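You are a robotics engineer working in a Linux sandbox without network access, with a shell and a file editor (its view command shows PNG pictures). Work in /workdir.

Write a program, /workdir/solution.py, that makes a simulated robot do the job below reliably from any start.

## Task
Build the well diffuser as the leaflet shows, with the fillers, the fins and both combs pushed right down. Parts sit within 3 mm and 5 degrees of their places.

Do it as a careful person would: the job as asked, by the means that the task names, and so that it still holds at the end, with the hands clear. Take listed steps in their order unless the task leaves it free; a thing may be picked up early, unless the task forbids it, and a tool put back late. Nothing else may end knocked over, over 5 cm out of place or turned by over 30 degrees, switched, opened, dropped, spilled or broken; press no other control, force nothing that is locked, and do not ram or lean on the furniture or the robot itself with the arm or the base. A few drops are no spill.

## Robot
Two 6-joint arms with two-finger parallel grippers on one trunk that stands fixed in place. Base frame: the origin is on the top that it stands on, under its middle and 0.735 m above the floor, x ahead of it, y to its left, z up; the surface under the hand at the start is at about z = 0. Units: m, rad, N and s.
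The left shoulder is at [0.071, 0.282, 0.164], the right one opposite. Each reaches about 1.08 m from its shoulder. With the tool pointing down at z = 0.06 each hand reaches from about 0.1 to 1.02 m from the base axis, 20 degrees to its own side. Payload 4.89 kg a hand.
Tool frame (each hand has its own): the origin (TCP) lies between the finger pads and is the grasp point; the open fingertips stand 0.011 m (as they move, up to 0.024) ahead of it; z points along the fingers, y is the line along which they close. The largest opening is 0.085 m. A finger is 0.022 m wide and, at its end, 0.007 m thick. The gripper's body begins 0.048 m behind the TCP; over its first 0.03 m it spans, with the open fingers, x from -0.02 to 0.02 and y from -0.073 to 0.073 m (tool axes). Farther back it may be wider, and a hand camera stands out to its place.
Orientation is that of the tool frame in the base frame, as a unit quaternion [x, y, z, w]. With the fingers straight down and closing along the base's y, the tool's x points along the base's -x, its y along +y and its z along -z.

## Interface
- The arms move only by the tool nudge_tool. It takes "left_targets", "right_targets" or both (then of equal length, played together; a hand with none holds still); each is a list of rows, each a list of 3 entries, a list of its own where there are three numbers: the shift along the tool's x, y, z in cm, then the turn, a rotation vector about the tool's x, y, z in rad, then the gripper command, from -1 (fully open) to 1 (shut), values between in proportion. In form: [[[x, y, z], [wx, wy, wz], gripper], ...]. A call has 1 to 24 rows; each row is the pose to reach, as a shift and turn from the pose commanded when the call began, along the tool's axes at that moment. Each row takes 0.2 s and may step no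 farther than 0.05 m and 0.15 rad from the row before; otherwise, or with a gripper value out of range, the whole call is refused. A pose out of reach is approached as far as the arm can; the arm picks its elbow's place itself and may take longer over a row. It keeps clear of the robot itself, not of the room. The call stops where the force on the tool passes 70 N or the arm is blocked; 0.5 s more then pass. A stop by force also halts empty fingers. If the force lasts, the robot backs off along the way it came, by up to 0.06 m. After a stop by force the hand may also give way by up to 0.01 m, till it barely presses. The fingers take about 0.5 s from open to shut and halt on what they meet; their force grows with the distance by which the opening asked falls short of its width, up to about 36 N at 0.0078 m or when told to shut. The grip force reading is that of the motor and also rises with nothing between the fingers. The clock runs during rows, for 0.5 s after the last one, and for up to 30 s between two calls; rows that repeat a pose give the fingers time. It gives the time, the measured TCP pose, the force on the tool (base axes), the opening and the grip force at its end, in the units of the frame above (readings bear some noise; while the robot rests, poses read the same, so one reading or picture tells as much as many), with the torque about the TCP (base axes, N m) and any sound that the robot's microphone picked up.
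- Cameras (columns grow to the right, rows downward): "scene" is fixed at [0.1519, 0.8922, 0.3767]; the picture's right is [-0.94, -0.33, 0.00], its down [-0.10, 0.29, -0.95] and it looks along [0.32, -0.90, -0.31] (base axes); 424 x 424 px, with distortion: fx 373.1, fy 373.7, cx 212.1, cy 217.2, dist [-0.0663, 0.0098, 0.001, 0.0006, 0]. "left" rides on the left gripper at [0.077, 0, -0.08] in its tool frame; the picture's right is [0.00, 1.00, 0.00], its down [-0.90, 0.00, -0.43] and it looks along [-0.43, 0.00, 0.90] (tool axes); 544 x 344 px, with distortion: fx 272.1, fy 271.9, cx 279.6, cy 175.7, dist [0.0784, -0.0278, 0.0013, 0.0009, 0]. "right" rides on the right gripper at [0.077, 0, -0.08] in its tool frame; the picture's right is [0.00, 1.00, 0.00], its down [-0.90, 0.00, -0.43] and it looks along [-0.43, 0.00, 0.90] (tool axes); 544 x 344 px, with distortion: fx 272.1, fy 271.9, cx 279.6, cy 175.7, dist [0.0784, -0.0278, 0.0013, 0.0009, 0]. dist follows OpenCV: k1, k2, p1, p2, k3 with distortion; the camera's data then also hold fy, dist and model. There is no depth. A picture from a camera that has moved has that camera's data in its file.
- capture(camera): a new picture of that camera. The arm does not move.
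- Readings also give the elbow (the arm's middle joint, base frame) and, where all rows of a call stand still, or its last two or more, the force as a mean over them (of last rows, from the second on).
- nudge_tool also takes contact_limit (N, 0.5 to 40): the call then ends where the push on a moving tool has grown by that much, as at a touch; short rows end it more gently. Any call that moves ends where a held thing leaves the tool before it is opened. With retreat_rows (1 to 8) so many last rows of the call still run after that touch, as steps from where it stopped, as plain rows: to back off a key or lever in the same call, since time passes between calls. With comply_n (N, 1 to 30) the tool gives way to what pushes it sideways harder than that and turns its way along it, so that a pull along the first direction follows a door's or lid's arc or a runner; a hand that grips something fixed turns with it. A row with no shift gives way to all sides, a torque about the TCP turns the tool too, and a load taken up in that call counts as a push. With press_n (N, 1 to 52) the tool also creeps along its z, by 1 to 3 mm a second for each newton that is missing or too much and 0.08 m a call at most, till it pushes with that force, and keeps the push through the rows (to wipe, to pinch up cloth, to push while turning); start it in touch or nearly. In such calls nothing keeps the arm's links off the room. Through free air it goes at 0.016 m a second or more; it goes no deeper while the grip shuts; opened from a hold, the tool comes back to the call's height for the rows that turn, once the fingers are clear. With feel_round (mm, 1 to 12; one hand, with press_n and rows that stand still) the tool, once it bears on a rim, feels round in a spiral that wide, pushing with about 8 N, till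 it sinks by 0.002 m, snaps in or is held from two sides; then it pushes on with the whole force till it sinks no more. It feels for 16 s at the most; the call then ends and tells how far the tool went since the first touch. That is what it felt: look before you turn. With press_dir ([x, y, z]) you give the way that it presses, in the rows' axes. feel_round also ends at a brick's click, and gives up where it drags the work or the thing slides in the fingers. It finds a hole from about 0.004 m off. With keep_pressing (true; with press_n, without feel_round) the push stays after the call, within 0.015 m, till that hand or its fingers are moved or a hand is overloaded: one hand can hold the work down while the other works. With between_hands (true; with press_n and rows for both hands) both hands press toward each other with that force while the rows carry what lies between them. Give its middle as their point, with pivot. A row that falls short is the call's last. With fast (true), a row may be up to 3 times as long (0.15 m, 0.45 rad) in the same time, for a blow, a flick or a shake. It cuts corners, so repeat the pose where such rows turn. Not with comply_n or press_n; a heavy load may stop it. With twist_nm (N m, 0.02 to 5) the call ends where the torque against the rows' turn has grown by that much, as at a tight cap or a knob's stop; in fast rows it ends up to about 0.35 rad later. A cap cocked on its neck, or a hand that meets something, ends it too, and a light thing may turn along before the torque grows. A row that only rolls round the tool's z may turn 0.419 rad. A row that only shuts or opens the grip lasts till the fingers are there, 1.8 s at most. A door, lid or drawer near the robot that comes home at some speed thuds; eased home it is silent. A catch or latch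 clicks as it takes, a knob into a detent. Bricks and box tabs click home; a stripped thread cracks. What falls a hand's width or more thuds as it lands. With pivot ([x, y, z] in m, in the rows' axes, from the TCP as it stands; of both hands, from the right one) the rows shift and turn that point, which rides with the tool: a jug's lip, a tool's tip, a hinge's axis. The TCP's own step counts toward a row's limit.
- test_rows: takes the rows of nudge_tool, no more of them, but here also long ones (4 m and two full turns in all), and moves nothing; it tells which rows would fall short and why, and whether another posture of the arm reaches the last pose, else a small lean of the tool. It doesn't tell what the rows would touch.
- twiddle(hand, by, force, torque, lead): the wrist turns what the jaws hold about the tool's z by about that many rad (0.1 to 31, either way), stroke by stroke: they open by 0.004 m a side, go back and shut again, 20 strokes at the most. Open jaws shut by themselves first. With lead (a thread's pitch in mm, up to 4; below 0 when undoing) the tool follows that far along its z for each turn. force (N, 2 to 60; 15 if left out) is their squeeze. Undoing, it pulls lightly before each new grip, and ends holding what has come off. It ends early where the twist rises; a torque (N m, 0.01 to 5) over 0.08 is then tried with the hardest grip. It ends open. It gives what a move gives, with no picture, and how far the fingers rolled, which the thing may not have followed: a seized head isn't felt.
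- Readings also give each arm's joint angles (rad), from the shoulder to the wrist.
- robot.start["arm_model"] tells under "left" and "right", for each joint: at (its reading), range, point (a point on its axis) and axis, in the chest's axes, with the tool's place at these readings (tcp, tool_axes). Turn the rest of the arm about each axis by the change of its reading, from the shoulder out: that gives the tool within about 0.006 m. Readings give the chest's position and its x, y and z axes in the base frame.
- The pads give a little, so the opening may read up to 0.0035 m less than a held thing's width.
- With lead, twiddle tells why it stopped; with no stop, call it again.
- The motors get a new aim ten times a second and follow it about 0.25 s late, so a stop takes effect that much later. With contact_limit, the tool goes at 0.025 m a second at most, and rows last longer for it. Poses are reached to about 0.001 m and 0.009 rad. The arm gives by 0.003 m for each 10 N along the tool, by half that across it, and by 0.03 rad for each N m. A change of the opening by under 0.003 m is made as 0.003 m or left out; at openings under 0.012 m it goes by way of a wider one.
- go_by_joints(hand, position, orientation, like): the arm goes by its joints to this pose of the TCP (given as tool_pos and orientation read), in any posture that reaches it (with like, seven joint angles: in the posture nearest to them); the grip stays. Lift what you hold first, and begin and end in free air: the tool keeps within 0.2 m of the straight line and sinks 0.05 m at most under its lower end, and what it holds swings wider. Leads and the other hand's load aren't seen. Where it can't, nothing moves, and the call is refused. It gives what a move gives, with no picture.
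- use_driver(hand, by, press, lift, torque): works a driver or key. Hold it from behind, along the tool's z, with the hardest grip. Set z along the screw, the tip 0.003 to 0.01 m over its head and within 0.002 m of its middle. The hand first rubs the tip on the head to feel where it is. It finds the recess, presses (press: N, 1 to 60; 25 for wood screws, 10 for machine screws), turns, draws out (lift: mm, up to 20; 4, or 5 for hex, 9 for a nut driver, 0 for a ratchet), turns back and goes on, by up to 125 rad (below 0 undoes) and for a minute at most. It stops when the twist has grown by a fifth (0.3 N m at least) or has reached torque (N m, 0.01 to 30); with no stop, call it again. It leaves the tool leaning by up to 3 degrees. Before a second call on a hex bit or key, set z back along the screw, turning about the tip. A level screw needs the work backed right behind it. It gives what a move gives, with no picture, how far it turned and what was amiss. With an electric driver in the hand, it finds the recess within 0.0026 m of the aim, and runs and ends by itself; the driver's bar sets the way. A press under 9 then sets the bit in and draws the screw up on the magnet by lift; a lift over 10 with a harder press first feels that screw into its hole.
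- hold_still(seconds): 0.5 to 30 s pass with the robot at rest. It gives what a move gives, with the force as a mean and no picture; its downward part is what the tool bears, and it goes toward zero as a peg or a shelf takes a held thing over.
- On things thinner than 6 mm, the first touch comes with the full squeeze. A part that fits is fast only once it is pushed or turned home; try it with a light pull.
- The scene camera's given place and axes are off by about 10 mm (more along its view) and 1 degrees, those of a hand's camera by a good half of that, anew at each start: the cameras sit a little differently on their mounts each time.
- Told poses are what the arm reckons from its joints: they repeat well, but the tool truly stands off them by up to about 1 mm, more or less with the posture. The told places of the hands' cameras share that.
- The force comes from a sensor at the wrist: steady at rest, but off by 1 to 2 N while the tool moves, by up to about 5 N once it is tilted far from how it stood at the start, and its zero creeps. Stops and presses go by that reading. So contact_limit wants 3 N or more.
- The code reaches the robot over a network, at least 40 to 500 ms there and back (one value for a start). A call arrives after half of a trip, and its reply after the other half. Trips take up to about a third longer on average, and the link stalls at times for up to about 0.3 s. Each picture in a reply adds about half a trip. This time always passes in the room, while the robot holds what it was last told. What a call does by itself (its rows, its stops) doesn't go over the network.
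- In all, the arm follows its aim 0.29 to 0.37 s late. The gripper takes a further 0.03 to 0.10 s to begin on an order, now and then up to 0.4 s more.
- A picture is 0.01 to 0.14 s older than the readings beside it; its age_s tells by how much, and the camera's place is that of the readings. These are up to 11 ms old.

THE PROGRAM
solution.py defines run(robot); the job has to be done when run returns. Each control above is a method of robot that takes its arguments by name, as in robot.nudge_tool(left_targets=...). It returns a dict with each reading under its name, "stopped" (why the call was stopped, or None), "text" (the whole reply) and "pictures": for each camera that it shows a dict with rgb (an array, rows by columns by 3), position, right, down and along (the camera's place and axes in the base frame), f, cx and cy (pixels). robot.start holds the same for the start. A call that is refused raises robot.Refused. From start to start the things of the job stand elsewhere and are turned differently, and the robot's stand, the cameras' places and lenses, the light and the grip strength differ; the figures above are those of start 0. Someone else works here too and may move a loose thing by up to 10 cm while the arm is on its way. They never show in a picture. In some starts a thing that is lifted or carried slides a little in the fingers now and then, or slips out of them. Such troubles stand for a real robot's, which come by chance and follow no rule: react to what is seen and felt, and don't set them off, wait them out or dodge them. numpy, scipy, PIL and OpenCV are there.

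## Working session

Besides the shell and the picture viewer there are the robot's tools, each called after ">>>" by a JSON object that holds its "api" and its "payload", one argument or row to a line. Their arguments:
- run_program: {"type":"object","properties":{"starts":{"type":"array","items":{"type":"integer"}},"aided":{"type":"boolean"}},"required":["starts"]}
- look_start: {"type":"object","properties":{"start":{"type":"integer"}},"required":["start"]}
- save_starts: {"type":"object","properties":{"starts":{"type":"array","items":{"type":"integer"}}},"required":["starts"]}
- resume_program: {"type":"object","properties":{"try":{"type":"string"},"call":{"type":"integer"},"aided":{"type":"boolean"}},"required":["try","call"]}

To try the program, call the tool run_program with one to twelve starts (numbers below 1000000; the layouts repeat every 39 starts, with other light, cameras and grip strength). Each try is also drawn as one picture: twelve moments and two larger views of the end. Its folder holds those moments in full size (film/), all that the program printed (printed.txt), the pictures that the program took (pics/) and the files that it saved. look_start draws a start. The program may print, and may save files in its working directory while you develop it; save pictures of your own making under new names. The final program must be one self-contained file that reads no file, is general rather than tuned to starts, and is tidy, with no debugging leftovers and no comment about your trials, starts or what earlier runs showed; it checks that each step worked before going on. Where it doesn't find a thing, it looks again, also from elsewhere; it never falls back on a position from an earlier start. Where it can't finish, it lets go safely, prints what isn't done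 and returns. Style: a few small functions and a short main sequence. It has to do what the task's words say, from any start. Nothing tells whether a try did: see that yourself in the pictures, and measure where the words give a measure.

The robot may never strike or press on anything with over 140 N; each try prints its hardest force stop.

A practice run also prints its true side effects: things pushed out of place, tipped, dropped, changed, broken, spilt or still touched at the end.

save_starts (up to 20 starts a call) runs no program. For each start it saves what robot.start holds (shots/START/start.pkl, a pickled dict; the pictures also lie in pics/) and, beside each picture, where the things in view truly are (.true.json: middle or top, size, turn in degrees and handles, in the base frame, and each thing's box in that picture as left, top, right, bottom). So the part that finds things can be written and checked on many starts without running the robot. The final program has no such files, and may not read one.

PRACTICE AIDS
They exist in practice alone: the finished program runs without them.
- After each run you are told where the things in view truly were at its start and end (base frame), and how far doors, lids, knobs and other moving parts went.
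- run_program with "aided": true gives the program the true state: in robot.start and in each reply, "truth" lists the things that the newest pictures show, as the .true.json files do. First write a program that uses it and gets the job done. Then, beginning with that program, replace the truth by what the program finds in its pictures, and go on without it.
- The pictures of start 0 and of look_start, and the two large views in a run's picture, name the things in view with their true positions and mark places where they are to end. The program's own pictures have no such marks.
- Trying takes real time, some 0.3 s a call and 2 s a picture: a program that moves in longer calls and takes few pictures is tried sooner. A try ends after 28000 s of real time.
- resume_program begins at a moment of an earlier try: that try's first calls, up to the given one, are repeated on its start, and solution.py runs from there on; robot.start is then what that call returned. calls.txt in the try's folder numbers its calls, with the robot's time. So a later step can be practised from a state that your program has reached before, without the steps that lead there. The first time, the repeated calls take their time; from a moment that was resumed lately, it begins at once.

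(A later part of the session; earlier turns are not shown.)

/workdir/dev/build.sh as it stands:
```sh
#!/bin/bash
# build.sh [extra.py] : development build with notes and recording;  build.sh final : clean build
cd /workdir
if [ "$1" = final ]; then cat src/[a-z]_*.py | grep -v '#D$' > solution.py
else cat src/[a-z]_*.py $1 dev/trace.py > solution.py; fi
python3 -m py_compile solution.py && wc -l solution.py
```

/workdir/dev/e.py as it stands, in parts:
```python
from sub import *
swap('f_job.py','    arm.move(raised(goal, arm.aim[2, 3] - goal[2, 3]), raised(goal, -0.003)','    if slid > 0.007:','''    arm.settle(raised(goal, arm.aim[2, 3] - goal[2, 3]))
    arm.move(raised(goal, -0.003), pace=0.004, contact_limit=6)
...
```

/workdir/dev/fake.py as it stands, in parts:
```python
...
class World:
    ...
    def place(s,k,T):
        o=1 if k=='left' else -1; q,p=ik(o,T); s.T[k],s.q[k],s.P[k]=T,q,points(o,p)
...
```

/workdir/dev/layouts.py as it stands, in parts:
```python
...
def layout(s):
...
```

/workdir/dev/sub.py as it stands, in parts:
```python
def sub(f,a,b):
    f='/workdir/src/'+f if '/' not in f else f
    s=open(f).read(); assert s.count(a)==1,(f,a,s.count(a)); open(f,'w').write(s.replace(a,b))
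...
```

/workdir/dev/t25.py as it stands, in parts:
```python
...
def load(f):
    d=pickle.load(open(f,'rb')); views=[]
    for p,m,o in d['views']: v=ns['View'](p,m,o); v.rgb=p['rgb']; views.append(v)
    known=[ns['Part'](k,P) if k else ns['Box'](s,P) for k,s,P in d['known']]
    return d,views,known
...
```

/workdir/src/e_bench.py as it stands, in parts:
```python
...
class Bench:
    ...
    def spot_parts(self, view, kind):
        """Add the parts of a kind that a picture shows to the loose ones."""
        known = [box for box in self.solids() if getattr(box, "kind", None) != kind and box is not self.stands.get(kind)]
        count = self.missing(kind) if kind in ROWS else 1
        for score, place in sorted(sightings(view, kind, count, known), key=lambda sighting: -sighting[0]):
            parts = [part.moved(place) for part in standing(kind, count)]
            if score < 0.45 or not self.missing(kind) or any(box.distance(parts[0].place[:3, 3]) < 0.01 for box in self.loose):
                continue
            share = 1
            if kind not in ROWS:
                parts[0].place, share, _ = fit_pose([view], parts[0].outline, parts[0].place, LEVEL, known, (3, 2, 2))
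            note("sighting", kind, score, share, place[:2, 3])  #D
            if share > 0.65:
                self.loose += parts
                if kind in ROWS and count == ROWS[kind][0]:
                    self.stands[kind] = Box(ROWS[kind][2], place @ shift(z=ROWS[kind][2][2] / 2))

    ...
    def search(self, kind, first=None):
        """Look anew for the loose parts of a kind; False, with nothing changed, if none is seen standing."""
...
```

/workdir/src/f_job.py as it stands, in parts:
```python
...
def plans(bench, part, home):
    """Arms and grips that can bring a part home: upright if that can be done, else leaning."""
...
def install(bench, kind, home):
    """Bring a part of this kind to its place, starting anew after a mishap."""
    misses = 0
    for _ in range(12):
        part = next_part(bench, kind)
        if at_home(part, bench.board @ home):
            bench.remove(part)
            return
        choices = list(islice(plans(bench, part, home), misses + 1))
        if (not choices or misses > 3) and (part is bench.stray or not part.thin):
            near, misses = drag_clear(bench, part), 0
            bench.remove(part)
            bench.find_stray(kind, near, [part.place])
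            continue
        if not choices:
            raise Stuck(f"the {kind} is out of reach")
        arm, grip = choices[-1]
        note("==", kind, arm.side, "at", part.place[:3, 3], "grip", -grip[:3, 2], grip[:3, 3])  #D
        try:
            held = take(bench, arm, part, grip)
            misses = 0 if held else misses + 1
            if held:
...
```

```bash
cd /workdir/dev; python3 - <<'E'
import glob,re,pickle,numpy as np,collections
from layouts import layout
np.set_printoptions(precision=3,suppress=True,linewidth=200)
LAY={**pickle.load(open('lay0.pkl','rb')),**pickle.load(open('lay1.pkl','rb'))}
print(sorted(set(range(39))-set(LAY)))
TR={s:[(t['name'].replace(' well',''),np.array(t['centre'][:2])) for t in layout(s) if 'filler' in t['name']] for s in range(39)}
print([len(TR[s]) for s in TR])
for s in LAY:
    for k,P in LAY[s]['loose']:
        if 'filler' in k and not any(n==k and np.linalg.norm(c-P[:2,3])<0.02 for n,c in TR[s]):
            print('layout',s,'not in truth',k,P[:2,3],sum(n==k for n,c in TR[s]))
            if sum(n==k for n,c in TR[s])<(1 if 'high' in k else 2): TR[s].append((k,P[:2,3]))
R=[]
for f in sorted(glob.glob('../runs/0[4-7]*/notes.txt')):
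    s=int(f.split('start')[1].split('/')[0]); seen_eq=False
    for l in open(f,errors='ignore'):
        if ' == ' in l: seen_eq=True
        m=re.match(r'\[(\d+)\] sighting (\w+ filler) ([\d.]+) ([\d.e-]+) \[(.*)\]',l)
        if m:
            xy=np.array(m[5].split(),float); d=min([np.linalg.norm(c-xy) for k,c in TR[s%39] if k==m[2]],default=9)
            dany=min(np.linalg.norm(c-xy) for k,c in TR[s%39])
            R.append((f.split('/')[2],s%39,m[2],float(m[3]),float(m[4]),round(d,3),round(dany,3),seen_eq,xy))
T=[r for r in R if r[5]<0.02 and not r[7]]; F=[r for r in R if r[5]>=0.02 and not r[7]]
print(len(T),len(F))
print('true share',np.percentile([r[4] for r in T],[0,1,2,5,10,25,50]))
print(np.histogram([r[4] for r in T],np.arange(0.3,1.05,0.05)))
print(np.histogram([r[4] for r in F],np.arange(0.3,1.05,0.05)))
for r in sorted(F,key=lambda r:-r[4])[:25]: print(r)
print('low true')
for r in sorted(T,key=lambda r:r[4])[:40:2]: print(r)
E
```

```text
[26]
[5, 5, 4, 5, 5, 3, 5, 5, 5, 3, 5, 5, 5, 5, 4, 5, 5, 4, 5, 5, 5, 5, 5, 5, 5, 5, 5, 5, 5, 4, 5, 5, 5, 5, 5, 4, 5, 5, 4]
layout 2 not in truth middling filler [ 0.08  -0.273] 1
layout 38 not in truth low filler [ 0.29  -0.085] 1
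layout 14 not in truth low filler [ 0.189 -0.04 ] 1
layout 19 not in truth low filler [0.443 0.738] 2
layout 9 not in truth low filler [ 0.184 -0.192] 0
layout 9 not in truth low filler [ 0.146 -0.046] 1
layout 5 not in truth low filler [ 0.292 -0.161] 1
layout 5 not in truth middling filler [ 0.154 -0.184] 1
layout 35 not in truth low filler [ 0.202 -0.146] 1
layout 29 not in truth high filler [ 0.364 -0.237] 0
layout 17 not in truth middling filler [ 0.111 -0.268] 1
422 32
true share [0.337 0.693 0.745 0.806 0.869 0.917 0.943]
(array([  1,   0,   0,   0,   1,   0,   1,   3,   3,   9,  16,  42, 157, 108]), array([0.3 , 0.35, 0.4 , 0.45, 0.5 , 0.55, 0.6 , 0.65, 0.7 , 0.75, 0.8 , 0.85, 0.9 , 0.95, 1.  ]))
(array([7, 5, 3, 9, 3, 0, 2, 0, 1, 0, 0, 0, 0, 0]), array([0.3 , 0.35, 0.4 , 0.45, 0.5 , 0.55, 0.6 , 0.65, 0.7 , 0.75, 0.8 , 0.85, 0.9 , 0.95, 1.  ]))
('074_start175', 19, 'low filler', 0.488, 0.702, np.float64(1.38), np.float64(1.38), False, array([0.441, 0.739]))
('074_start175', 19, 'high filler', 0.489, 0.648, np.float64(1.488), np.float64(1.301), False, array([0.425, 0.661]))
('061_start138', 21, 'low filler', 0.571, 0.632, np.float64(0.865), np.float64(0.865), False, array([0.468, 0.707]))
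('074_start175', 19, 'high filler', 0.519, 0.549, np.float64(1.113), np.float64(0.917), False, array([0.335, 0.288]))
('049_start104', 26, 'low filler', 0.519, 0.528, np.float64(0.843), np.float64(0.843), False, array([0.31 , 0.712]))
('058_start119', 2, 'middling filler', 0.457, 0.5, np.float64(0.433), np.float64(0.322), False, array([ 0.677, -0.183]))
('048_start58', 19, 'high filler', 0.528, 0.496, np.float64(1.11), np.float64(0.914), False, array([0.334, 0.285]))
('048_start58', 19, 'low filler', 0.735, 0.494, np.float64(0.804), np.float64(0.804), False, array([0.36 , 0.161]))
('060_start119', 2, 'middling filler', 0.459, 0.488, np.float64(0.433), np.float64(0.322), False, array([ 0.677, -0.183]))
('048_start58', 19, 'high filler', 0.539, 0.487, np.float64(1.111), np.float64(0.914), False, array([0.332, 0.286]))
('058_start119', 2, 'middling filler', 0.452, 0.487, np.float64(0.433), np.float64(0.322), False, array([ 0.677, -0.183]))
('048_start50', 11, 'low filler', 0.656, 0.482, np.float64(0.807), np.float64(0.807), False, array([0.412, 0.611]))
('060_start119', 2, 'middling filler', 0.465, 0.476, np.float64(0.433), np.float64(0.322), False, array([ 0.677, -0.183]))
('061_start132', 15, 'low filler', 0.692, 0.47, np.float64(0.857), np.float64(0.815), False, array([0.412, 0.66 ]))
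('061_start136', 19, 'high filler', 0.487, 0.469, np.float64(1.122), np.float64(0.929), False, array([0.345, 0.297]))
('061_start136', 19, 'low filler', 0.693, 0.447, np.float64(0.803), np.float64(0.803), False, array([0.357, 0.161]))
('072_start156', 0, 'low filler', 0.707, 0.446, np.float64(0.887), np.float64(0.882), False, array([0.412, 0.664]))
('061_start136', 19, 'high filler', 0.517, 0.416, np.float64(1.122), np.float64(0.927), False, array([0.341, 0.297]))
('058_start115', 37, 'low filler', 0.73, 0.398, np.float64(0.799), np.float64(0.799), False, array([0.36 , 0.663]))
('060_start124', 7, 'low filler', 0.687, 0.395, np.float64(0.84), np.float64(0.84), False, array([0.411, 0.663]))
('060_start127', 10, 'low filler', 0.658, 0.368, np.float64(0.932), np.float64(0.866), False, array([0.416, 0.565]))
('060_start132', 15, 'low filler', 0.691, 0.368, np.float64(0.858), np.float64(0.816), False, array([0.413, 0.661]))
('072_start166', 10, 'low filler', 0.649, 0.351, np.float64(0.878), np.float64(0.812), False, array([0.411, 0.511]))
('061_start134', 17, 'low filler', 0.685, 0.342, np.float64(0.861), np.float64(0.861), False, array([0.412, 0.611]))
('072_start163', 7, 'low filler', 0.7, 0.342, np.float64(0.837), np.float64(0.837), False, array([0.411, 0.66 ]))
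low true
('070_start148', 31, 'middling filler', 0.5, 0.337, np.float64(0.009), np.float64(0.009), False, array([ 0.211, -0.222]))
('072_start167', 11, 'middling filler', 0.503, 0.635, np.float64(0.006), np.float64(0.006), False, array([ 0.389, -0.285]))
('058_start117', 0, 'low filler', 0.666, 0.693, np.float64(0.005), np.float64(0.005), False, array([ 0.224, -0.26 ]))
('058_start117', 0, 'high filler', 0.65, 0.719, np.float64(0.004), np.float64(0.004), False, array([ 0.397, -0.311]))
('048_start50', 11, 'middling filler', 0.598, 0.738, np.float64(0.004), np.float64(0.004), False, array([ 0.387, -0.284]))
('058_start113', 35, 'middling filler', 0.753, 0.756, np.float64(0.005), np.float64(0.005), False, array([ 0.185, -0.275]))
('061_start138', 21, 'low filler', 0.664, 0.762, np.float64(0.004), np.float64(0.004), False, array([ 0.284, -0.139]))
('048_start74', 35, 'middling filler', 0.79, 0.797, np.float64(0.003), np.float64(0.003), False, array([ 0.188, -0.278]))
('072_start160', 4, 'middling filler', 0.662, 0.797, np.float64(0.002), np.float64(0.002), False, array([ 0.012, -0.283]))
('072_start167', 11, 'middling filler', 0.685, 0.804, np.float64(0.001), np.float64(0.001), False, array([ 0.386, -0.281]))
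('058_start122', 5, 'middling filler', 0.745, 0.805, np.float64(0.002), np.float64(0.002), False, array([ 0.382, -0.178]))
('061_start138', 21, 'low filler', 0.637, 0.819, np.float64(0.005), np.float64(0.005), False, array([ 0.248, -0.198]))
('048_start44', 5, 'middling filler', 0.765, 0.821, np.float64(0.003), np.float64(0.003), False, array([ 0.38 , -0.178]))
('061_start140', 23, 'high filler', 0.638, 0.826, np.float64(0.003), np.float64(0.003), False, array([ 0.431, -0.208]))
('058_start119', 2, 'low filler', 0.745, 0.833, np.float64(0.002), np.float64(0.002), False, array([ 0.132, -0.06 ]))
('070_start154', 37, 'middling filler', 0.689, 0.837, np.float64(0.002), np.float64(0.002), False, array([ 0.474, -0.222]))
('072_start159', 3, 'middling filler', 0.679, 0.846, np.float64(0.005), np.float64(0.005), False, array([ 0.173, -0.216]))
('049_start104', 26, 'high filler', 0.711, 0.85, np.float64(0.001), np.float64(0.001), False, array([ 0.262, -0.207]))
('048_start58', 19, 'high filler', 0.642, 0.851, np.float64(0.001), np.float64(0.001), False, array([ 0.35 , -0.826]))
('048_start40', 1, 'middling filler', 0.691, 0.857, np.float64(0.004), np.float64(0.004), False, array([ 0.185, -0.217]))
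```

```bash
cd /workdir/dev; cat > e1.py <<'E'
from sub import *
sub('e_bench.py','''            if share > 0.65:
                self.loose += parts''','''            if share > max(0.65, 1.3 - score):
                self.loose += parts''')
sub('f_job.py','''        choices = list(islice(plans(bench, part, home), misses + 1))
''','''        choices = list(islice(plans(bench, part, home), misses + 1))
        if not (choices or misses or bench.stray):  # first make sure that it is there
            bench.search(kind, part.place[:3, 3])
            misses = 1
            continue
''')
E
cat sub.py; python3 e1.py; python3 - <<'E'
import pickle
for f in ('lay0.pkl','lay1.pkl'):
    L=pickle.load(open(f,'rb'))
    if 19 in L:
        for k,P in L[19]['loose']:
            if P[1,3]>0.7: P[:2,3]=(0.137,-0.697); P[:2,:2]=((1,0),(0,1)); print('fixed',f)
        pickle.dump(L,open(f,'wb'))
E
export OMP_NUM_THREADS=1 OPENBLAS_NUM_THREADS=1; time python3 fake.py 2000 16 drop=False,stage=0,count=15,jitter=0.07,lay=19 2>&1 | tail
```

```text
def sub(f,a,b):
    f='/workdir/src/'+f if '/' not in f else f
    s=open(f).read(); assert s.count(a)==1,(f,a,s.count(a)); open(f,'w').write(s.replace(a,b))
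def swap(f,start,end,b):
    """replace from the line that starts with start up to (not including) end"""
    f='/workdir/src/'+f
    s=open(f).read(); assert s.count(start)==1,(start,s.count(start)); i=s.index(start); j=s.index(end,i+len(start)) if end else len(s)
    open(f,'w').write(s[:i]+b+s[j:])
fixed lay1.pkl
failed 0 of 16 calls [424.   517.75 760.  ]
real	0m42.142s
user	1m19.793s
sys	0m0.117s
```

```bash
cd /workdir; sed -i 's/^_ODDS = .*/_ODDS = {0.029: 0.45, 0.004: 0.15, 0.006: 0.5}/; s/^_SEED = .*/_SEED = 21/' dev/inject.py; dev/build.sh /workdir/dev/inject.py; cat dev/g.py; cat dev/n.sh
```

```text
1778 solution.py
"""g.py batch : margins and anomalies"""
import sys,glob,re,numpy as np
np.set_printoptions(precision=2,suppress=True,linewidth=200)
def nums(s): return [float(x) for x in re.findall(r'-?\d+\.?\d*(?:e-?\d+)?',s[s.index(']')+1:])]
for d in sorted(sum([glob.glob(f'/workdir/runs/{b}_*') for b in sys.argv[1:]],[])):
    L=[re.sub(' +',' ',l.strip()) for l in open(d+'/notes.txt')]
    G=lambda w:[nums(l) for l in L if l.split('] ',1)[-1].startswith(w)]
    ends=[n[0] for n in G('ends')]; seat=np.abs(G('seated')); hand=[n for a,l in zip(L,L[1:]) if 'held' in l and 'true in hand' in a for n in [nums(a)]]
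    board=[n[0] for n in G('board ') if len(n)>1]
    print(d.split('/')[-1],'takes',len(G('==')),'ends>=%.2f'%min(ends,default=9),'seat',seat.max(0) if len(seat) else '','board>=%.2f'%min(board,default=9),'inhand',np.abs(hand).max(0)[:3] if hand else '',
      'arms',''.join(l.split(' at ')[0].split()[-1][0] for l in L if '==' in l),open(d+'/printed.txt').read().strip()[-150:])
    for l in L:
        if re.search('move ended|felt|fed False|pinch False|DROPPED|TEXT|REFUSED|stray [0-9]|INJ|drag',l) or ('ends' in l and nums(l)[0]<0.5) or ('pressed down' in l and max(nums(l),default=9)>1.5): print('    ',l[:140])
#!/bin/bash
# n.sh [run] : notes of a run (newest by default)
d=${1:-$(ls -d /workdir/runs/*/ | tail -1)}; [ -d "$d" ] || d=$(ls -d /workdir/runs/*$1 | tail -1); sed 's/  */ /g; s/\[ /[/g; s/ \]/]/g' $d/notes.txt | cut -c1-170
```

>>> {"api": "run_program", "payload": {
  "starts": [19,58,179,3,12,30]
}}

```text
start 19: the program ran to its end; ended at 1477 s after 1043 calls; force stops 0; side effects: none; picture: runs/075_start19/film.png
truly, at the start (base frame, m): grooved backboard middle [0.344, -0.523, 0.016], turned 90.0 degrees; low well filler middle [0.087, -0.595, 0.012], turned -90.0 degrees; low well filler middle [0.137, -0.697, 0.012], turned -131.0 degrees; middling well filler middle [0.076, -0.807, 0.018], turned -90.0 degrees; middling well filler middle [0.33, -0.761, 0.018], turned -107.0 degrees; high well filler middle [0.349, -0.825, 0.024], turned -82.0 degrees; plywood fin middle [0.247, -0.091, 0.045], turned 0.0 degrees; plywood fin middle [0.247, -0.119, 0.045], turned 0.0 degrees; plywood fin middle [0.247, -0.147, 0.045], turned 0.0 degrees; plywood fin middle [0.247, -0.175, 0.045], turned 0.0 degrees; plywood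 fin middle [0.246, -0.203, 0.045], turned 0.0 degrees; plywood fin middle [0.246, -0.231, 0.045], turned 0.0 degrees; plywood fin middle [0.246, -0.259, 0.045], turned 0.0 degrees; plywood fin middle [0.246, -0.287, 0.045], turned 0.0 degrees; walnut comb middle [0.109, -0.905, 0.04], turned -7.0 degrees; walnut comb middle [0.105, -0.941, 0.04], turned -7.0 degrees
truly, at the end (base frame, m): grooved backboard middle [0.339, -0.523, 0.016], turned 90.0 degrees; middling well filler middle [0.339, -0.49, 0.036], turned 90.0 degrees; high well filler middle [0.339, -0.524, 0.042], turned 90.0 degrees; plywood fin middle [0.339, -0.404, 0.045], turned 0.0 degrees; plywood fin middle [0.339, -0.438, 0.045], turned 0.0 degrees; plywood fin middle [0.338, -0.472, 0.045], turned 0.0 degrees; plywood fin middle [0.338, -0.506, 0.045], turned 0.0 degrees; plywood fin middle [0.338, -0.54, 0.045], turned 0.0 degrees; plywood fin middle [0.338, -0.575, 0.045], turned 0.0 degrees; plywood fin middle [0.338, -0.608, 0.045], turned 0.0 degrees; plywood fin middle [0.338, -0.642, 0.045], turned 0.0 degrees; walnut comb middle [0.393, -0.524, 0.05], turned 90.0 degrees; walnut comb middle [0.284, -0.526, 0.082], turned 90.0 degrees
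Not finished: a comb does not go in. Still to go in: comb

start 58: the program ran to its end; ended at 1981 s after 1262 calls; force stops 0; side effects: none; picture: runs/075_start58/film.png
truly, at the start (base frame, m): grooved backboard middle [0.344, -0.523, 0.016], turned 90.0 degrees; low well filler middle [0.087, -0.595, 0.012], turned -90.0 degrees; low well filler middle [0.137, -0.697, 0.012], turned -131.0 degrees; middling well filler middle [0.076, -0.807, 0.018], turned -90.0 degrees; middling well filler middle [0.33, -0.761, 0.018], turned -107.0 degrees; high well filler middle [0.349, -0.825, 0.024], turned -82.0 degrees; plywood fin middle [0.247, -0.091, 0.045], turned 0.0 degrees; plywood fin middle [0.247, -0.119, 0.045], turned 0.0 degrees; plywood fin middle [0.247, -0.147, 0.045], turned 0.0 degrees; plywood fin middle [0.247, -0.175, 0.045], turned 0.0 degrees; plywood fin middle [0.246, -0.203, 0.045], turned 0.0 degrees; plywood fin middle [0.246, -0.231, 0.045], turned 0.0 degrees; plywood fin middle [0.246, -0.259, 0.045], turned 0.0 degrees; plywood fin middle [0.246, -0.287, 0.045], turned 0.0 degrees; walnut comb middle [0.109, -0.905, 0.04], turned -7.0 degrees; walnut comb middle [0.105, -0.941, 0.04], turned -7.0 degrees
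truly, at the end (base frame, m): grooved backboard middle [0.338, -0.523, 0.016], turned 90.0 degrees; low well filler middle [0.338, -0.625, 0.03], turned -90.0 degrees; middling well filler middle [0.339, -0.489, 0.036], turned 90.0 degrees; middling well filler middle [0.338, -0.557, 0.036], turned -90.0 degrees; high well filler middle [0.338, -0.523, 0.042], turned -90.0 degrees; plywood fin middle [0.339, -0.404, 0.045], turned 0.0 degrees; plywood fin middle [0.338, -0.44, 0.045], turned 0.0 degrees; plywood fin middle [0.338, -0.472, 0.045], turned 0.0 degrees; plywood fin middle [0.338, -0.506, 0.045], turned 0.0 degrees; plywood fin middle [0.338, -0.54, 0.045], turned 0.0 degrees; plywood fin middle [0.338, -0.574, 0.045], turned 0.0 degrees; plywood fin middle [0.338, -0.608, 0.045], turned 0.0 degrees; plywood fin middle [0.338, -0.642, 0.045], turned 0.0 degrees; walnut comb middle [0.475, -0.397, 0.003], turned 84.0 degrees; walnut comb middle [0.105, -0.94, 0.04], turned -7.0 degrees; four-inch tile block middle [0.448, 0.198, 0.051], turned -89.0 degrees
Not finished: a comb could not be put in. Still to go in: comb, comb

start 179: the program ran to its end; ended at 1094 s after 803 calls; force stops 0; side effects: none; picture: runs/075_start179/film.png
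truly, at the start (base frame, m): grooved backboard middle [0.266, 0.123, 0.016], turned -166.0 degrees; low well filler middle [0.244, -0.029, 0.012], turned 98.0 degrees; low well filler middle [0.291, -0.143, 0.012], turned -81.0 degrees; middling well filler middle [0.318, -0.225, 0.018], turned -106.0 degrees; middling well filler middle [0.391, -0.076, 0.018], turned -13.0 degrees; high well filler middle [0.43, -0.205, 0.024], turned 26.0 degrees; plywood fin middle [0.448, 0.496, 0.045], turned 3.0 degrees; plywood fin middle [0.45, 0.468, 0.045], turned 3.0 degrees; plywood fin middle [0.451, 0.44, 0.045], turned 3.0 degrees; plywood fin middle [0.453, 0.412, 0.045], turned 3.0 degrees; plywood fin middle [0.455, 0.384, 0.045], turned 3.0 degrees; plywood fin middle [0.457, 0.356, 0.045], turned 3.0 degrees; plywood fin middle [0.458, 0.328, 0.045], turned 3.0 degrees; plywood fin middle [0.46, 0.301, 0.045], turned 3.0 degrees; walnut comb middle [0.293, -0.33, 0.04], turned -19.0 degrees; walnut comb middle [0.282, -0.364, 0.04], turned -19.0 degrees
truly, at the end (base frame, m): grooved backboard middle [0.266, 0.125, 0.016], turned -167.0 degrees; low well filler middle [0.167, 0.101, 0.03], turned 14.0 degrees; low well filler middle [0.365, 0.148, 0.03], turned 13.0 degrees; middling well filler middle [0.299, 0.133, 0.036], turned 14.0 degrees; middling well filler middle [0.233, 0.117, 0.036], turned 14.0 degrees; high well filler middle [0.266, 0.124, 0.042], turned -167.0 degrees; plywood fin middle [0.381, 0.152, 0.045], turned -76.0 degrees; plywood fin middle [0.348, 0.144, 0.045], turned -76.0 degrees; plywood fin middle [0.315, 0.136, 0.045], turned -76.0 degrees; plywood fin middle [0.282, 0.128, 0.045], turned -76.0 degrees; plywood fin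 middle [0.249, 0.12, 0.045], turned -76.0 degrees; plywood fin middle [0.216, 0.112, 0.045], turned -76.0 degrees; plywood fin middle [0.183, 0.105, 0.045], turned -76.0 degrees; plywood fin middle [0.15, 0.097, 0.045], turned -76.0 degrees; walnut comb middle [0.278, 0.072, 0.05], turned 13.0 degrees; walnut comb middle [0.253, 0.177, 0.05], turned 14.0 degrees

start 3: the program ran to its end; ended at 1620 s after 932 calls; force stops 0; side effects: none; picture: runs/075_start3/film.png
truly, at the start (base frame, m): grooved backboard middle [0.188, 0.1, 0.016], turned -94.0 degrees; low well filler middle [0.202, -0.091, 0.012], turned -90.0 degrees; low well filler middle [0.175, -0.158, 0.012], turned -89.0 degrees; middling well filler middle [0.176, -0.212, 0.018], turned -95.0 degrees; middling well filler middle [0.344, -0.061, 0.018], turned 67.0 degrees; high well filler middle [0.395, -0.215, 0.024], turned 76.0 degrees; plywood fin middle [0.252, 0.533, 0.045], turned 11.0 degrees; plywood fin middle [0.258, 0.505, 0.045], turned 11.0 degrees; plywood fin middle [0.263, 0.478, 0.045], turned 11.0 degrees; plywood fin middle [0.268, 0.45, 0.045], turned 11.0 degrees; plywood fin middle [0.274, 0.423, 0.045], turned 11.0 degrees; plywood fin middle [0.279, 0.395, 0.045], turned 11.0 degrees; plywood fin middle [0.284, 0.368, 0.045], turned 11.0 degrees; plywood fin middle [0.29, 0.34, 0.045], turned 11.0 degrees; walnut comb middle [0.353, -0.328, 0.04], turned -30.0 degrees; walnut comb middle [0.335, -0.359, 0.04], turned -30.0 degrees
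truly, at the end (base frame, m): grooved backboard middle [0.184, 0.101, 0.016], turned -94.0 degrees; low well filler middle [0.178, -0.001, 0.03], turned -94.0 degrees; low well filler middle [0.191, 0.202, 0.03], turned -94.0 degrees; middling well filler middle [0.187, 0.134, 0.036], turned -94.0 degrees; middling well filler middle [0.183, 0.067, 0.036], turned 86.0 degrees; high well filler middle [0.185, 0.1, 0.042], turned 86.0 degrees; plywood fin middle [0.193, 0.22, 0.045], turned -4.0 degrees; plywood fin middle [0.19, 0.186, 0.045], turned 176.0 degrees; plywood fin middle [0.188, 0.152, 0.045], turned 176.0 degrees; plywood fin middle [0.186, 0.118, 0.045], turned 176.0 degrees; plywood fin middle [0.184, 0.084, 0.045], turned 176.0 degrees; plywood fin middle [0.181, 0.05, 0.045], turned 176.0 degrees; plywood fin middle [0.179, 0.016, 0.045], turned 176.0 degrees; plywood fin middle [0.177, -0.018, 0.045], turned -4.0 degrees; walnut comb middle [0.238, 0.098, 0.05], turned 86.0 degrees; walnut comb middle [0.131, 0.105, 0.05], turned 86.0 degrees

start 12: the program ran to its end; ended at 1522 s after 1086 calls; force stops 0; side effects: none; picture: runs/075_start12/film.png
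truly, at the start (base frame, m): grooved backboard middle [0.319, 0.018, 0.016], turned -170.0 degrees; low well filler middle [0.216, -0.146, 0.012], turned -85.0 degrees; low well filler middle [0.276, -0.206, 0.012], turned -76.0 degrees; middling well filler middle [0.213, -0.283, 0.018], turned -113.0 degrees; middling well filler middle [0.417, -0.126, 0.018], turned -77.0 degrees; high well filler middle [0.42, -0.242, 0.024], turned 72.0 degrees; plywood fin middle [0.344, 0.384, 0.045], turned 4.0 degrees; plywood fin middle [0.346, 0.357, 0.045], turned 4.0 degrees; plywood fin middle [0.348, 0.329, 0.045], turned 4.0 degrees; plywood fin middle [0.35, 0.301, 0.045], turned 4.0 degrees; plywood fin middle [0.352, 0.273, 0.045], turned 4.0 degrees; plywood fin middle [0.354, 0.245, 0.045], turned 4.0 degrees; plywood fin middle [0.356, 0.217, 0.045], turned 4.0 degrees; plywood fin middle [0.358, 0.189, 0.045], turned 4.0 degrees; walnut comb middle [0.412, -0.38, 0.04], turned -34.0 degrees; walnut comb middle [0.392, -0.41, 0.04], turned -34.0 degrees
truly, at the end (base frame, m): grooved backboard middle [0.319, 0.019, 0.016], turned -171.0 degrees; low well filler middle [0.218, 0.002, 0.03], turned -170.0 degrees; low well filler middle [0.42, 0.035, 0.03], turned 9.0 degrees; middling well filler middle [0.353, 0.024, 0.036], turned 9.0 degrees; middling well filler middle [0.285, 0.013, 0.036], turned 9.0 degrees; high well filler middle [0.319, 0.019, 0.042], turned -171.0 degrees; plywood fin middle [0.436, 0.038, 0.045], turned -81.0 degrees; plywood fin middle [0.403, 0.033, 0.045], turned -81.0 degrees; plywood fin middle [0.369, 0.027, 0.045], turned 99.0 degrees; plywood fin middle [0.336, 0.022, 0.045], turned -81.0 degrees; plywood fin middle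 [0.302, 0.016, 0.045], turned -81.0 degrees; plywood fin middle [0.269, 0.01, 0.045], turned -81.0 degrees; plywood fin middle [0.235, 0.005, 0.045], turned 99.0 degrees; plywood fin middle [0.202, -0.001, 0.045], turned -81.0 degrees; walnut comb middle [0.328, -0.034, 0.05], turned 9.0 degrees; walnut comb middle [0.31, 0.072, 0.05], turned 9.0 degrees

start 30: the program ran to its end; ended at 1682 s after 1022 calls; force stops 0; side effects: none; picture: runs/075_start30/film.png
truly, at the start (base frame, m): grooved backboard middle [0.213, 0.116, 0.016], turned -90.0 degrees; low well filler middle [0.411, 0.013, 0.012], turned -90.0 degrees; low well filler middle [0.188, -0.07, 0.012], turned -109.0 degrees; middling well filler middle [0.273, -0.232, 0.018], turned -86.0 degrees; middling well filler middle [0.458, -0.067, 0.018], turned -82.0 degrees; high well filler middle [0.424, -0.218, 0.024], turned -128.0 degrees; plywood fin middle [0.418, 0.42, 0.045], turned -8.0 degrees; plywood fin middle [0.414, 0.393, 0.045], turned -8.0 degrees; plywood fin middle [0.41, 0.365, 0.045], turned -8.0 degrees; plywood fin middle [0.406, 0.337, 0.045], turned -8.0 degrees; plywood fin middle [0.402, 0.31, 0.045], turned -8.0 degrees; plywood fin middle [0.398, 0.282, 0.045], turned -8.0 degrees; plywood fin middle [0.394, 0.254, 0.045], turned -8.0 degrees; plywood fin middle [0.39, 0.227, 0.045], turned -8.0 degrees; walnut comb middle [0.424, -0.329, 0.04], turned 19.0 degrees; walnut comb middle [0.436, -0.363, 0.04], turned 19.0 degrees
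truly, at the end (base frame, m): grooved backboard middle [0.211, 0.116, 0.016], turned -90.0 degrees; low well filler middle [0.212, 0.218, 0.03], turned -90.0 degrees; low well filler middle [0.212, 0.014, 0.03], turned -90.0 degrees; middling well filler middle [0.212, 0.149, 0.036], turned -90.0 degrees; middling well filler middle [0.212, 0.081, 0.036], turned -90.0 degrees; high well filler middle [0.211, 0.115, 0.042], turned -90.0 degrees; plywood fin middle [0.212, 0.235, 0.045], turned 0.0 degrees; plywood fin middle [0.212, 0.201, 0.045], turned 0.0 degrees; plywood fin middle [0.212, 0.167, 0.045], turned 0.0 degrees; plywood fin middle [0.212, 0.133, 0.045], turned 0.0 degrees; plywood fin middle [0.212, 0.099, 0.045], turned 0.0 degrees; plywood fin middle [0.212, 0.065, 0.045], turned 0.0 degrees; plywood fin middle [0.211, 0.031, 0.045], turned 0.0 degrees; plywood fin middle [0.211, -0.003, 0.045], turned 0.0 degrees; walnut comb middle [0.265, 0.116, 0.05], turned 90.0 degrees; walnut comb middle [0.157, 0.116, 0.05], turned 90.0 degrees
```

```bash
cd /workdir/dev; python3 g.py 075 | grep -v TEXT | cut -c1-125 | awk '/^075/{p=($1~/start(19|58)$/)} p' | head -120
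```

```text
075_start19 takes 20 ends>=0.53 seat [0.81 0.97 0.94 0.81 0.91] board>=0.72 inhand  arms rrrrrrrrrrrrrrrrrrrr Not finished: a
     [71] INJECTED at row 0 of 1
     [71] DROPPED low filler [ 0.357 -0.625 0.07 ]
     [97] stray 1.1 [ 0.348 -0.625 0.044] [-0.005 0.006 1. ]
     [167] felt False off [-2.2 0.5 11.1] [ 0.5 -0.9 1.3]
     [175] felt False off [ 0.1 -1.3 10.7] [0.2 0.7 2.1]
     [184] felt False off [-0.5 1.6 12.3] [0.2 0. 0.1]
     [193] felt False off [-4. 0.3 -2.3] [-0.5 0. 0.4]
     [257] INJECTED at row 11 of 12
     [257] DROPPED high filler [ 0.349 -0.523 0.126]
     [283] stray 0.945 [ 0.348 -0.496 0.068] [-0.004 1. 0.004]
     [746] INJECTED at row 0 of 1
     [746] DROPPED comb [ 0.412 -0.456 0.179]
     [772] stray 0.853 [ 0.412 -0.521 0.049] [-0.002 0.004 1. ]
     [842] INJECTED at row 9 of 21
     [842] DROPPED comb [ 0.248 -0.68 0.202]
     [868] stray 0.857 [ 0.159 -0.777 0.032] [-0. 0. -1.]
     [893] stray 0.913 [ 0.158 -0.777 0.032] [-0. 0. -1.]
     [960] fed False left 31.7
     [977] fed False left 31.9
     [992] fed False left 31.8
     [1008] fed False left 31.6
     [1022] fed False left 31.5
     [1038] fed False left 31.5
075_start58 takes 22 ends>=0.61 seat [0.61 1.2  1.4  0.8  0.86] board>=0.66 inhand  arms rrrrrrrrrrrrrrrrrrrrrr Not finished:
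     [69] pinch False [ -0.4 -1. -21.3] [1.1 1. 1.2]
     [113] INJECTED at row 7 of 10
     [113] DROPPED low filler [ 0.358 -0.625 0.049]
     [139] stray 1.02 [ 0.343 -0.625 0.03 ] [ 0.001 -0.021 1. ]
     [227] INJECTED at row 8 of 12
     [227] DROPPED high filler [ 0.353 -0.522 0.146]
     [253] stray 0.931 [ 0.351 -0.63 0.066] [ 0.004 -0.003 1. ]
     [278] stray 0.87 [ 0.351 -0.63 0.066] [ 0.001 -0.008 1. ]
     [662] INJECTED at row 2 of 15
     [662] DROPPED fin [ 0.324 -0.414 0.155]
     [688] stray 0.778 [ 0.344 -0.43 0.071] [0.004 0.637 0.771]
     [713] stray 0.767 [ 0.344 -0.43 0.071] [0.004 0.639 0.769]
     [738] stray 0.766 [ 0.344 -0.43 0.071] [0.001 0.638 0.77 ]
     [763] stray 0.736 [ 0.344 -0.43 0.071] [0.004 0.638 0.77 ]
     [788] stray 0.607 [ 0.249 -0.238 0.028] [-0.003 0.996 -0.084]
     [814] stray 0.352 [ 0.346 -0.652 0.046] [ 0.003 -0.253 0.968]
     [840] stray 0.264 [ 0.272 -0.093 0.04 ] [0.108 0.014 0.994]
     [900] INJECTED at row 18 of 19
     [900] DROPPED comb [ 0.412 -0.455 0.177]
     [926] stray 0.969 [ 0.452 -0.517 0.018] [-0.007 0.903 0.43 ]
     [929] drag [34.4 83.1 0. ] [-0.429 0.031 0.903] [-0.1 0. 6.8] [-0.5 0.9 0. ]
     [951] stray 0.843 [ 0.455 -0.509 0.008] [-0.028 0.999 0.046]
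     [954] drag [34.4 83.1 0. ] [-0.044 0.031 0.999] [0.333 0.473 0.03 ] [0.5 0.9 0.7]
     [976] stray 0.889 [ 0.456 -0.505 0.006] [-0.025 0.999 0.031]
     [980] drag [34.4 83.1 0. ] [-0.029 0.027 0.999] [ 0.7 -1. 0.1] [0.8 0.7 0.7]
     [1002] stray 0.981 [ 0.465 -0.475 -0.001] [0.001 0.987 0.16 ]
     [1006] drag [17.6 88.3 0. ] [-0.159 0.018 0.987] [0.2 1. 3.7] [0.6 0.9 1. ]
     [1031] stray 0.993 [ 0.467 -0.462 -0.001] [0. 0.983 0.181]
     [1035] drag [17.6 88.3 0. ] [-0.18 0.02 0.983] [-0. -0.5 4. ] [0.5 0.7 1.1]
     [1060] stray 0.976 [ 0.472 -0.421 0.003] [-0. 1. 0.]
     [1069] pinch False [ -0. -0.3 -27.5] [0. 1.1 0.1]
     [1093] stray 1.01 [ 0.472 -0.422 0.003] [-0. 1. -0.]
     [1102] pinch False [ 0.3 0.4 -27.3] [0.4 1.1 0.1]
     [1126] stray 1.02 [ 0.471 -0.422 0.003] [-0. 1. -0.]
     [1135] pinch False [ -0.1 0.2 -24.4] [-1.4 0.7 0.1]
     [1159] stray 1.08 [ 0.471 -0.422 0.003] [-0. 1. -0.]
     [1170] pinch False [ 0.2 0. -25.9] [ 0.9 0.4 -0.4]
     [1194] stray 1.17 [ 0.471 -0.422 0.003] [-0. 1. -0.]
     [1203] drag [17.6 88.3 0. ] [0. 0. 1.] [ 1.1 -0.2 -0.2] [0.8 0.6 1.6]
     [1228] stray 1.03 [ 0.475 -0.397 0.003] [ 0. 1. -0.]
     [1235] pinch False [ 0.3 0.1 -28.6] [0.2 0.6 0.2]
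     [1259] stray 0.989 [ 0.475 -0.397 0.003] [ 0. 1. -0.]
```

```bash
cd /workdir/dev; ./n.sh 075_start19 | awk -F'[][]' '$2>=860 && $2<=980' | grep -v "stray?" | head -70
```

```text
[868] board 0.803 outline 1 [-0.1 1.] 0.758
[868] cuts [0.4, 0.4]
[868] stray 0.857 [0.159 -0.777 0.032] [-0. 0. -1.]
[893] cuts [0.4, 0.4]
[893] stray 0.913 [0.158 -0.777 0.032] [-0. 0. -1.]
[894] == comb right at [0.158 -0.777 0.032] grip [0. -0. -1.] [0.034 -0. -0.036]
[901] pinch True [-0.049 0.104 -0.425] [0.1 -0.9 1.]
[902] gripped 0.006
[912] NB meeting right [-0. -1. 0.] [-0.034 -0.017 0.]
[916] pinch True [-0.4 -0.3 9.] [-0.7 -1.6 0.9]
[917] gripped 0.0641
[929] NB meeting left [0. -0. 1.] [0.068 -0. 0.036]
[934] pinch True [0.767 0.244 0.171] [3.5 0.4 -1.9]
[935] gripped 0.006
[946] board 0.719 outline 2 [0.3 -1.4] 1.04
[952] push 11.2 -> [0.3 -1.1 1.7] [-0.5 0.9 0.2]
[952] rested [0.906 -0.19 -0.705] [0.004 0.412 0.049] [0.3 -1.1 1.7]
[953] end -0.5
[955] board 0.788 outline 1 [0.16 0.384] -0.909
[959] swayed [-0.3 -0.4 -31.7] [1. 0.4 -0.3] -0.05
[960] swayed [-0.5 -0.1 -31.7] [-0.3 0.2 5.5] 0.02
[960] fed False left 31.7
[962] board 0.746 outline 3 [-0.005 -0.009] 0.0139
[967] push 12 -> [0.5 -0.8 1.8] [-1.3 0.4 -0.1]
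[967] rested [0.087 0.712 -0.132] [1.4 -0.5 0.6] [0.5 -0.8 1.8]
[968] end -0.1
[970] board 0.78 outline 0 [0.08 -0.15] 0.438
[976] swayed [-0.5 -0.2 -31.6] [-0.4 -0.1 4.] -0.05
[977] swayed [-0.9 0.1 -31.9] [-0.7 0.2 9.] 0.05
[977] fed False left 31.9
[979] board 0.73 outline 2 [-0.301 0.138] -0.614
```

View /workdir/runs/075_start19/film.png

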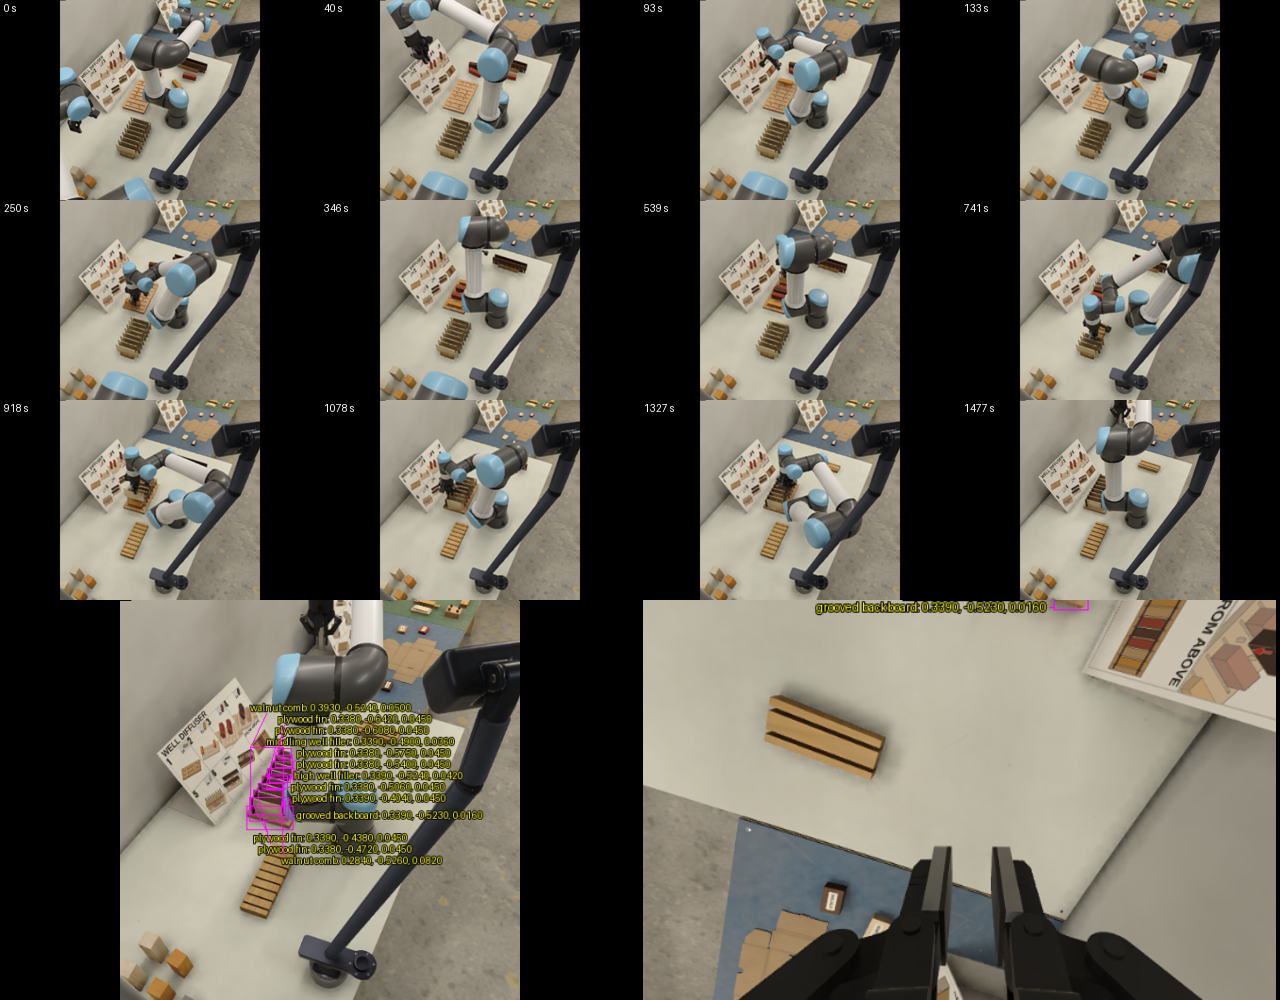

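```bash
cd /workdir; grep -ah -A1 " cuts " runs/0[67]*/notes.txt | grep -a -v "^--" | sed 's/  */ /g' | paste - - | awk '{print}' | cut -c1-110 | grep -a "cuts.*\(stray\|pinch\)" | sed 's/^\[[0-9]*\] //' | awk '{printf "%s %s %s | ", $2,$3,$NF; if (NR%8==0) print ""}' | head -30; dev/n.sh 075_start58 | awk -F'[][]' '$2>=1055 && $2<=1140' | grep -v "stray?" | head -20
```

```text
[2.58, 0.21] 0.998] | [1.42, 0.15] 0.999] | [0.05, 0.4] 1.] | [2.45, 0.18] ] | [0.4, 0.4] ] | [0.4, 0.4] ] | [0.06, 0.4] 1.] | [1.99, 0.09] 0.999] | 
[0.4, 0.4] -0.] | [0.4, 0.16] 2.7] | [0.43, 0.38] 0.003] | [0.4, 0.06] 1.] | [3.02, 0.1] 0.695] | [0.09, 0.03] 0.997] | [0.14, 0.09] 0.677] | [2.86, 0.07] 0.704] | 
[0.02, 2.32] -0.042] | [1.96, 0.12] 0.998] | [2.14, 0.14] ] | [2.24, 0.06] ] | [1.81, 0.11] ] | [0.4, 0.4] ] | [0.4, 0.09] 1.] | [1.8, 0.16] 0.999] | 
[0.4, 0.06] 1.] | [0.4, 0.4] ] | [0.4, 0.4] ] | [0.97, 0.07] -0.] | [0.4, 0.05] 1.] | [0.4, 0.07] 1.] | [0.4, 0.05] 0.582] | [0.4, 0.15] 2.5] | 
[6.15, 0.4] -1.] | [0.4, 0.04] 1.8] | [0.4, 0.07] 0.947] | [0.05, 0.4] 1.] | [3.06, 0.02] 0.322] | [3.12, 0.03] 0.225] | [1.0, 0.02] -0.] | [0.02, 1.87] 0.002] | 
[0.04, 0.32] -0.886] | [0.4, 0.4] ] | [0.4, 0.05] ] | [2.55, 0.08] 1.] | [0.4, 0.4] ] | [0.06, 0.4] ] | [1.82, 0.4] 0.004] | [0.4, 0.1] -3.7] | 
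[0.4, 0.4] ] | [0.4, 0.4] -1.] | [0.4, 0.4] -1.] | [0.4, 0.04] 1.] | [0.4, 0.05] ] | [0.4, 0.08] 0.999] | [0.4, 0.07] 1.] | [0.4, 0.4] 1.] | 
[0.4, 0.04] 1.] | [0.4, 0.06] 0.999] | [0.4, 0.4] -0.] | [0.4, 0.29] 0.7] | [0.4, 2.51] -0.004] | [0.4, 0.19] 1.6] | [0.1, 0.4] ] | [0.09, 0.4] ] | 
[0.09, 0.4] ] | [0.04, 1.79] 0.394] | [0.03, 0.85] 0.] | [0.4, 0.04] ] | [0.4, 0.07] ] | [0.4, 0.07] ] | [2.11, 0.03] 0.771] | [1.67, 0.03] 0.769] | 
[2.32, 0.03] ] | [2.14, 0.03] ] | [0.1, 0.05] -0.084] | [0.4, 0.4] 0.968] | [0.4, 0.4] 0.994] | [1.28, 0.06] ] | [1.2, 0.05] 0.046] | [1.02, 0.05] 0.031] | 
[0.31, 0.04] ] | [0.41, 0.04] 0.181] | [0.79, 0.05] 0.] | [0.95, 0.06] -0.] | [0.92, 0.05] -0.] | [0.89, 0.05] -0.] | [0.98, 0.05] -0.] | [0.86, 0.04] -0.] | 
[0.86, 0.05] -0.] | [1060] board 0.749 outline 1 [0.131 0.367] -1.06
[1060] cuts [0.79, 0.05]
[1060] stray 0.976 [0.472 -0.421 0.003] [-0. 1. 0.]
[1061] == comb right at [0.472 -0.421 0.003] grip [0. 1. 0.] [0.034 0.017 0.]
[1069] pinch False [-0. -0.3 -27.5] [0. 1.1 0.1]
[1093] board 0.76 outline 0 [0.085 -0.107] -0.48
[1093] cuts [0.95, 0.06]
[1093] stray 1.01 [0.472 -0.422 0.003] [-0. 1. -0.]
[1095] == comb right at [0.472 -0.422 0.003] grip [-0. 1. 0.] [0.034 0.017 0.]
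[1102] pinch False [0.3 0.4 -27.3] [0.4 1.1 0.1]
[1126] board 0.787 outline 0 [-0.164 0.053] 0.54
[1126] cuts [0.92, 0.05]
[1126] stray 1.02 [0.471 -0.422 0.003] [-0. 1. -0.]
[1129] == comb right at [0.471 -0.422 0.003] grip [0. 1. 0.] [0.101 0.017 0.]
[1135] pinch False [-0.1 0.2 -24.4] [-1.4 0.7 0.1]
```

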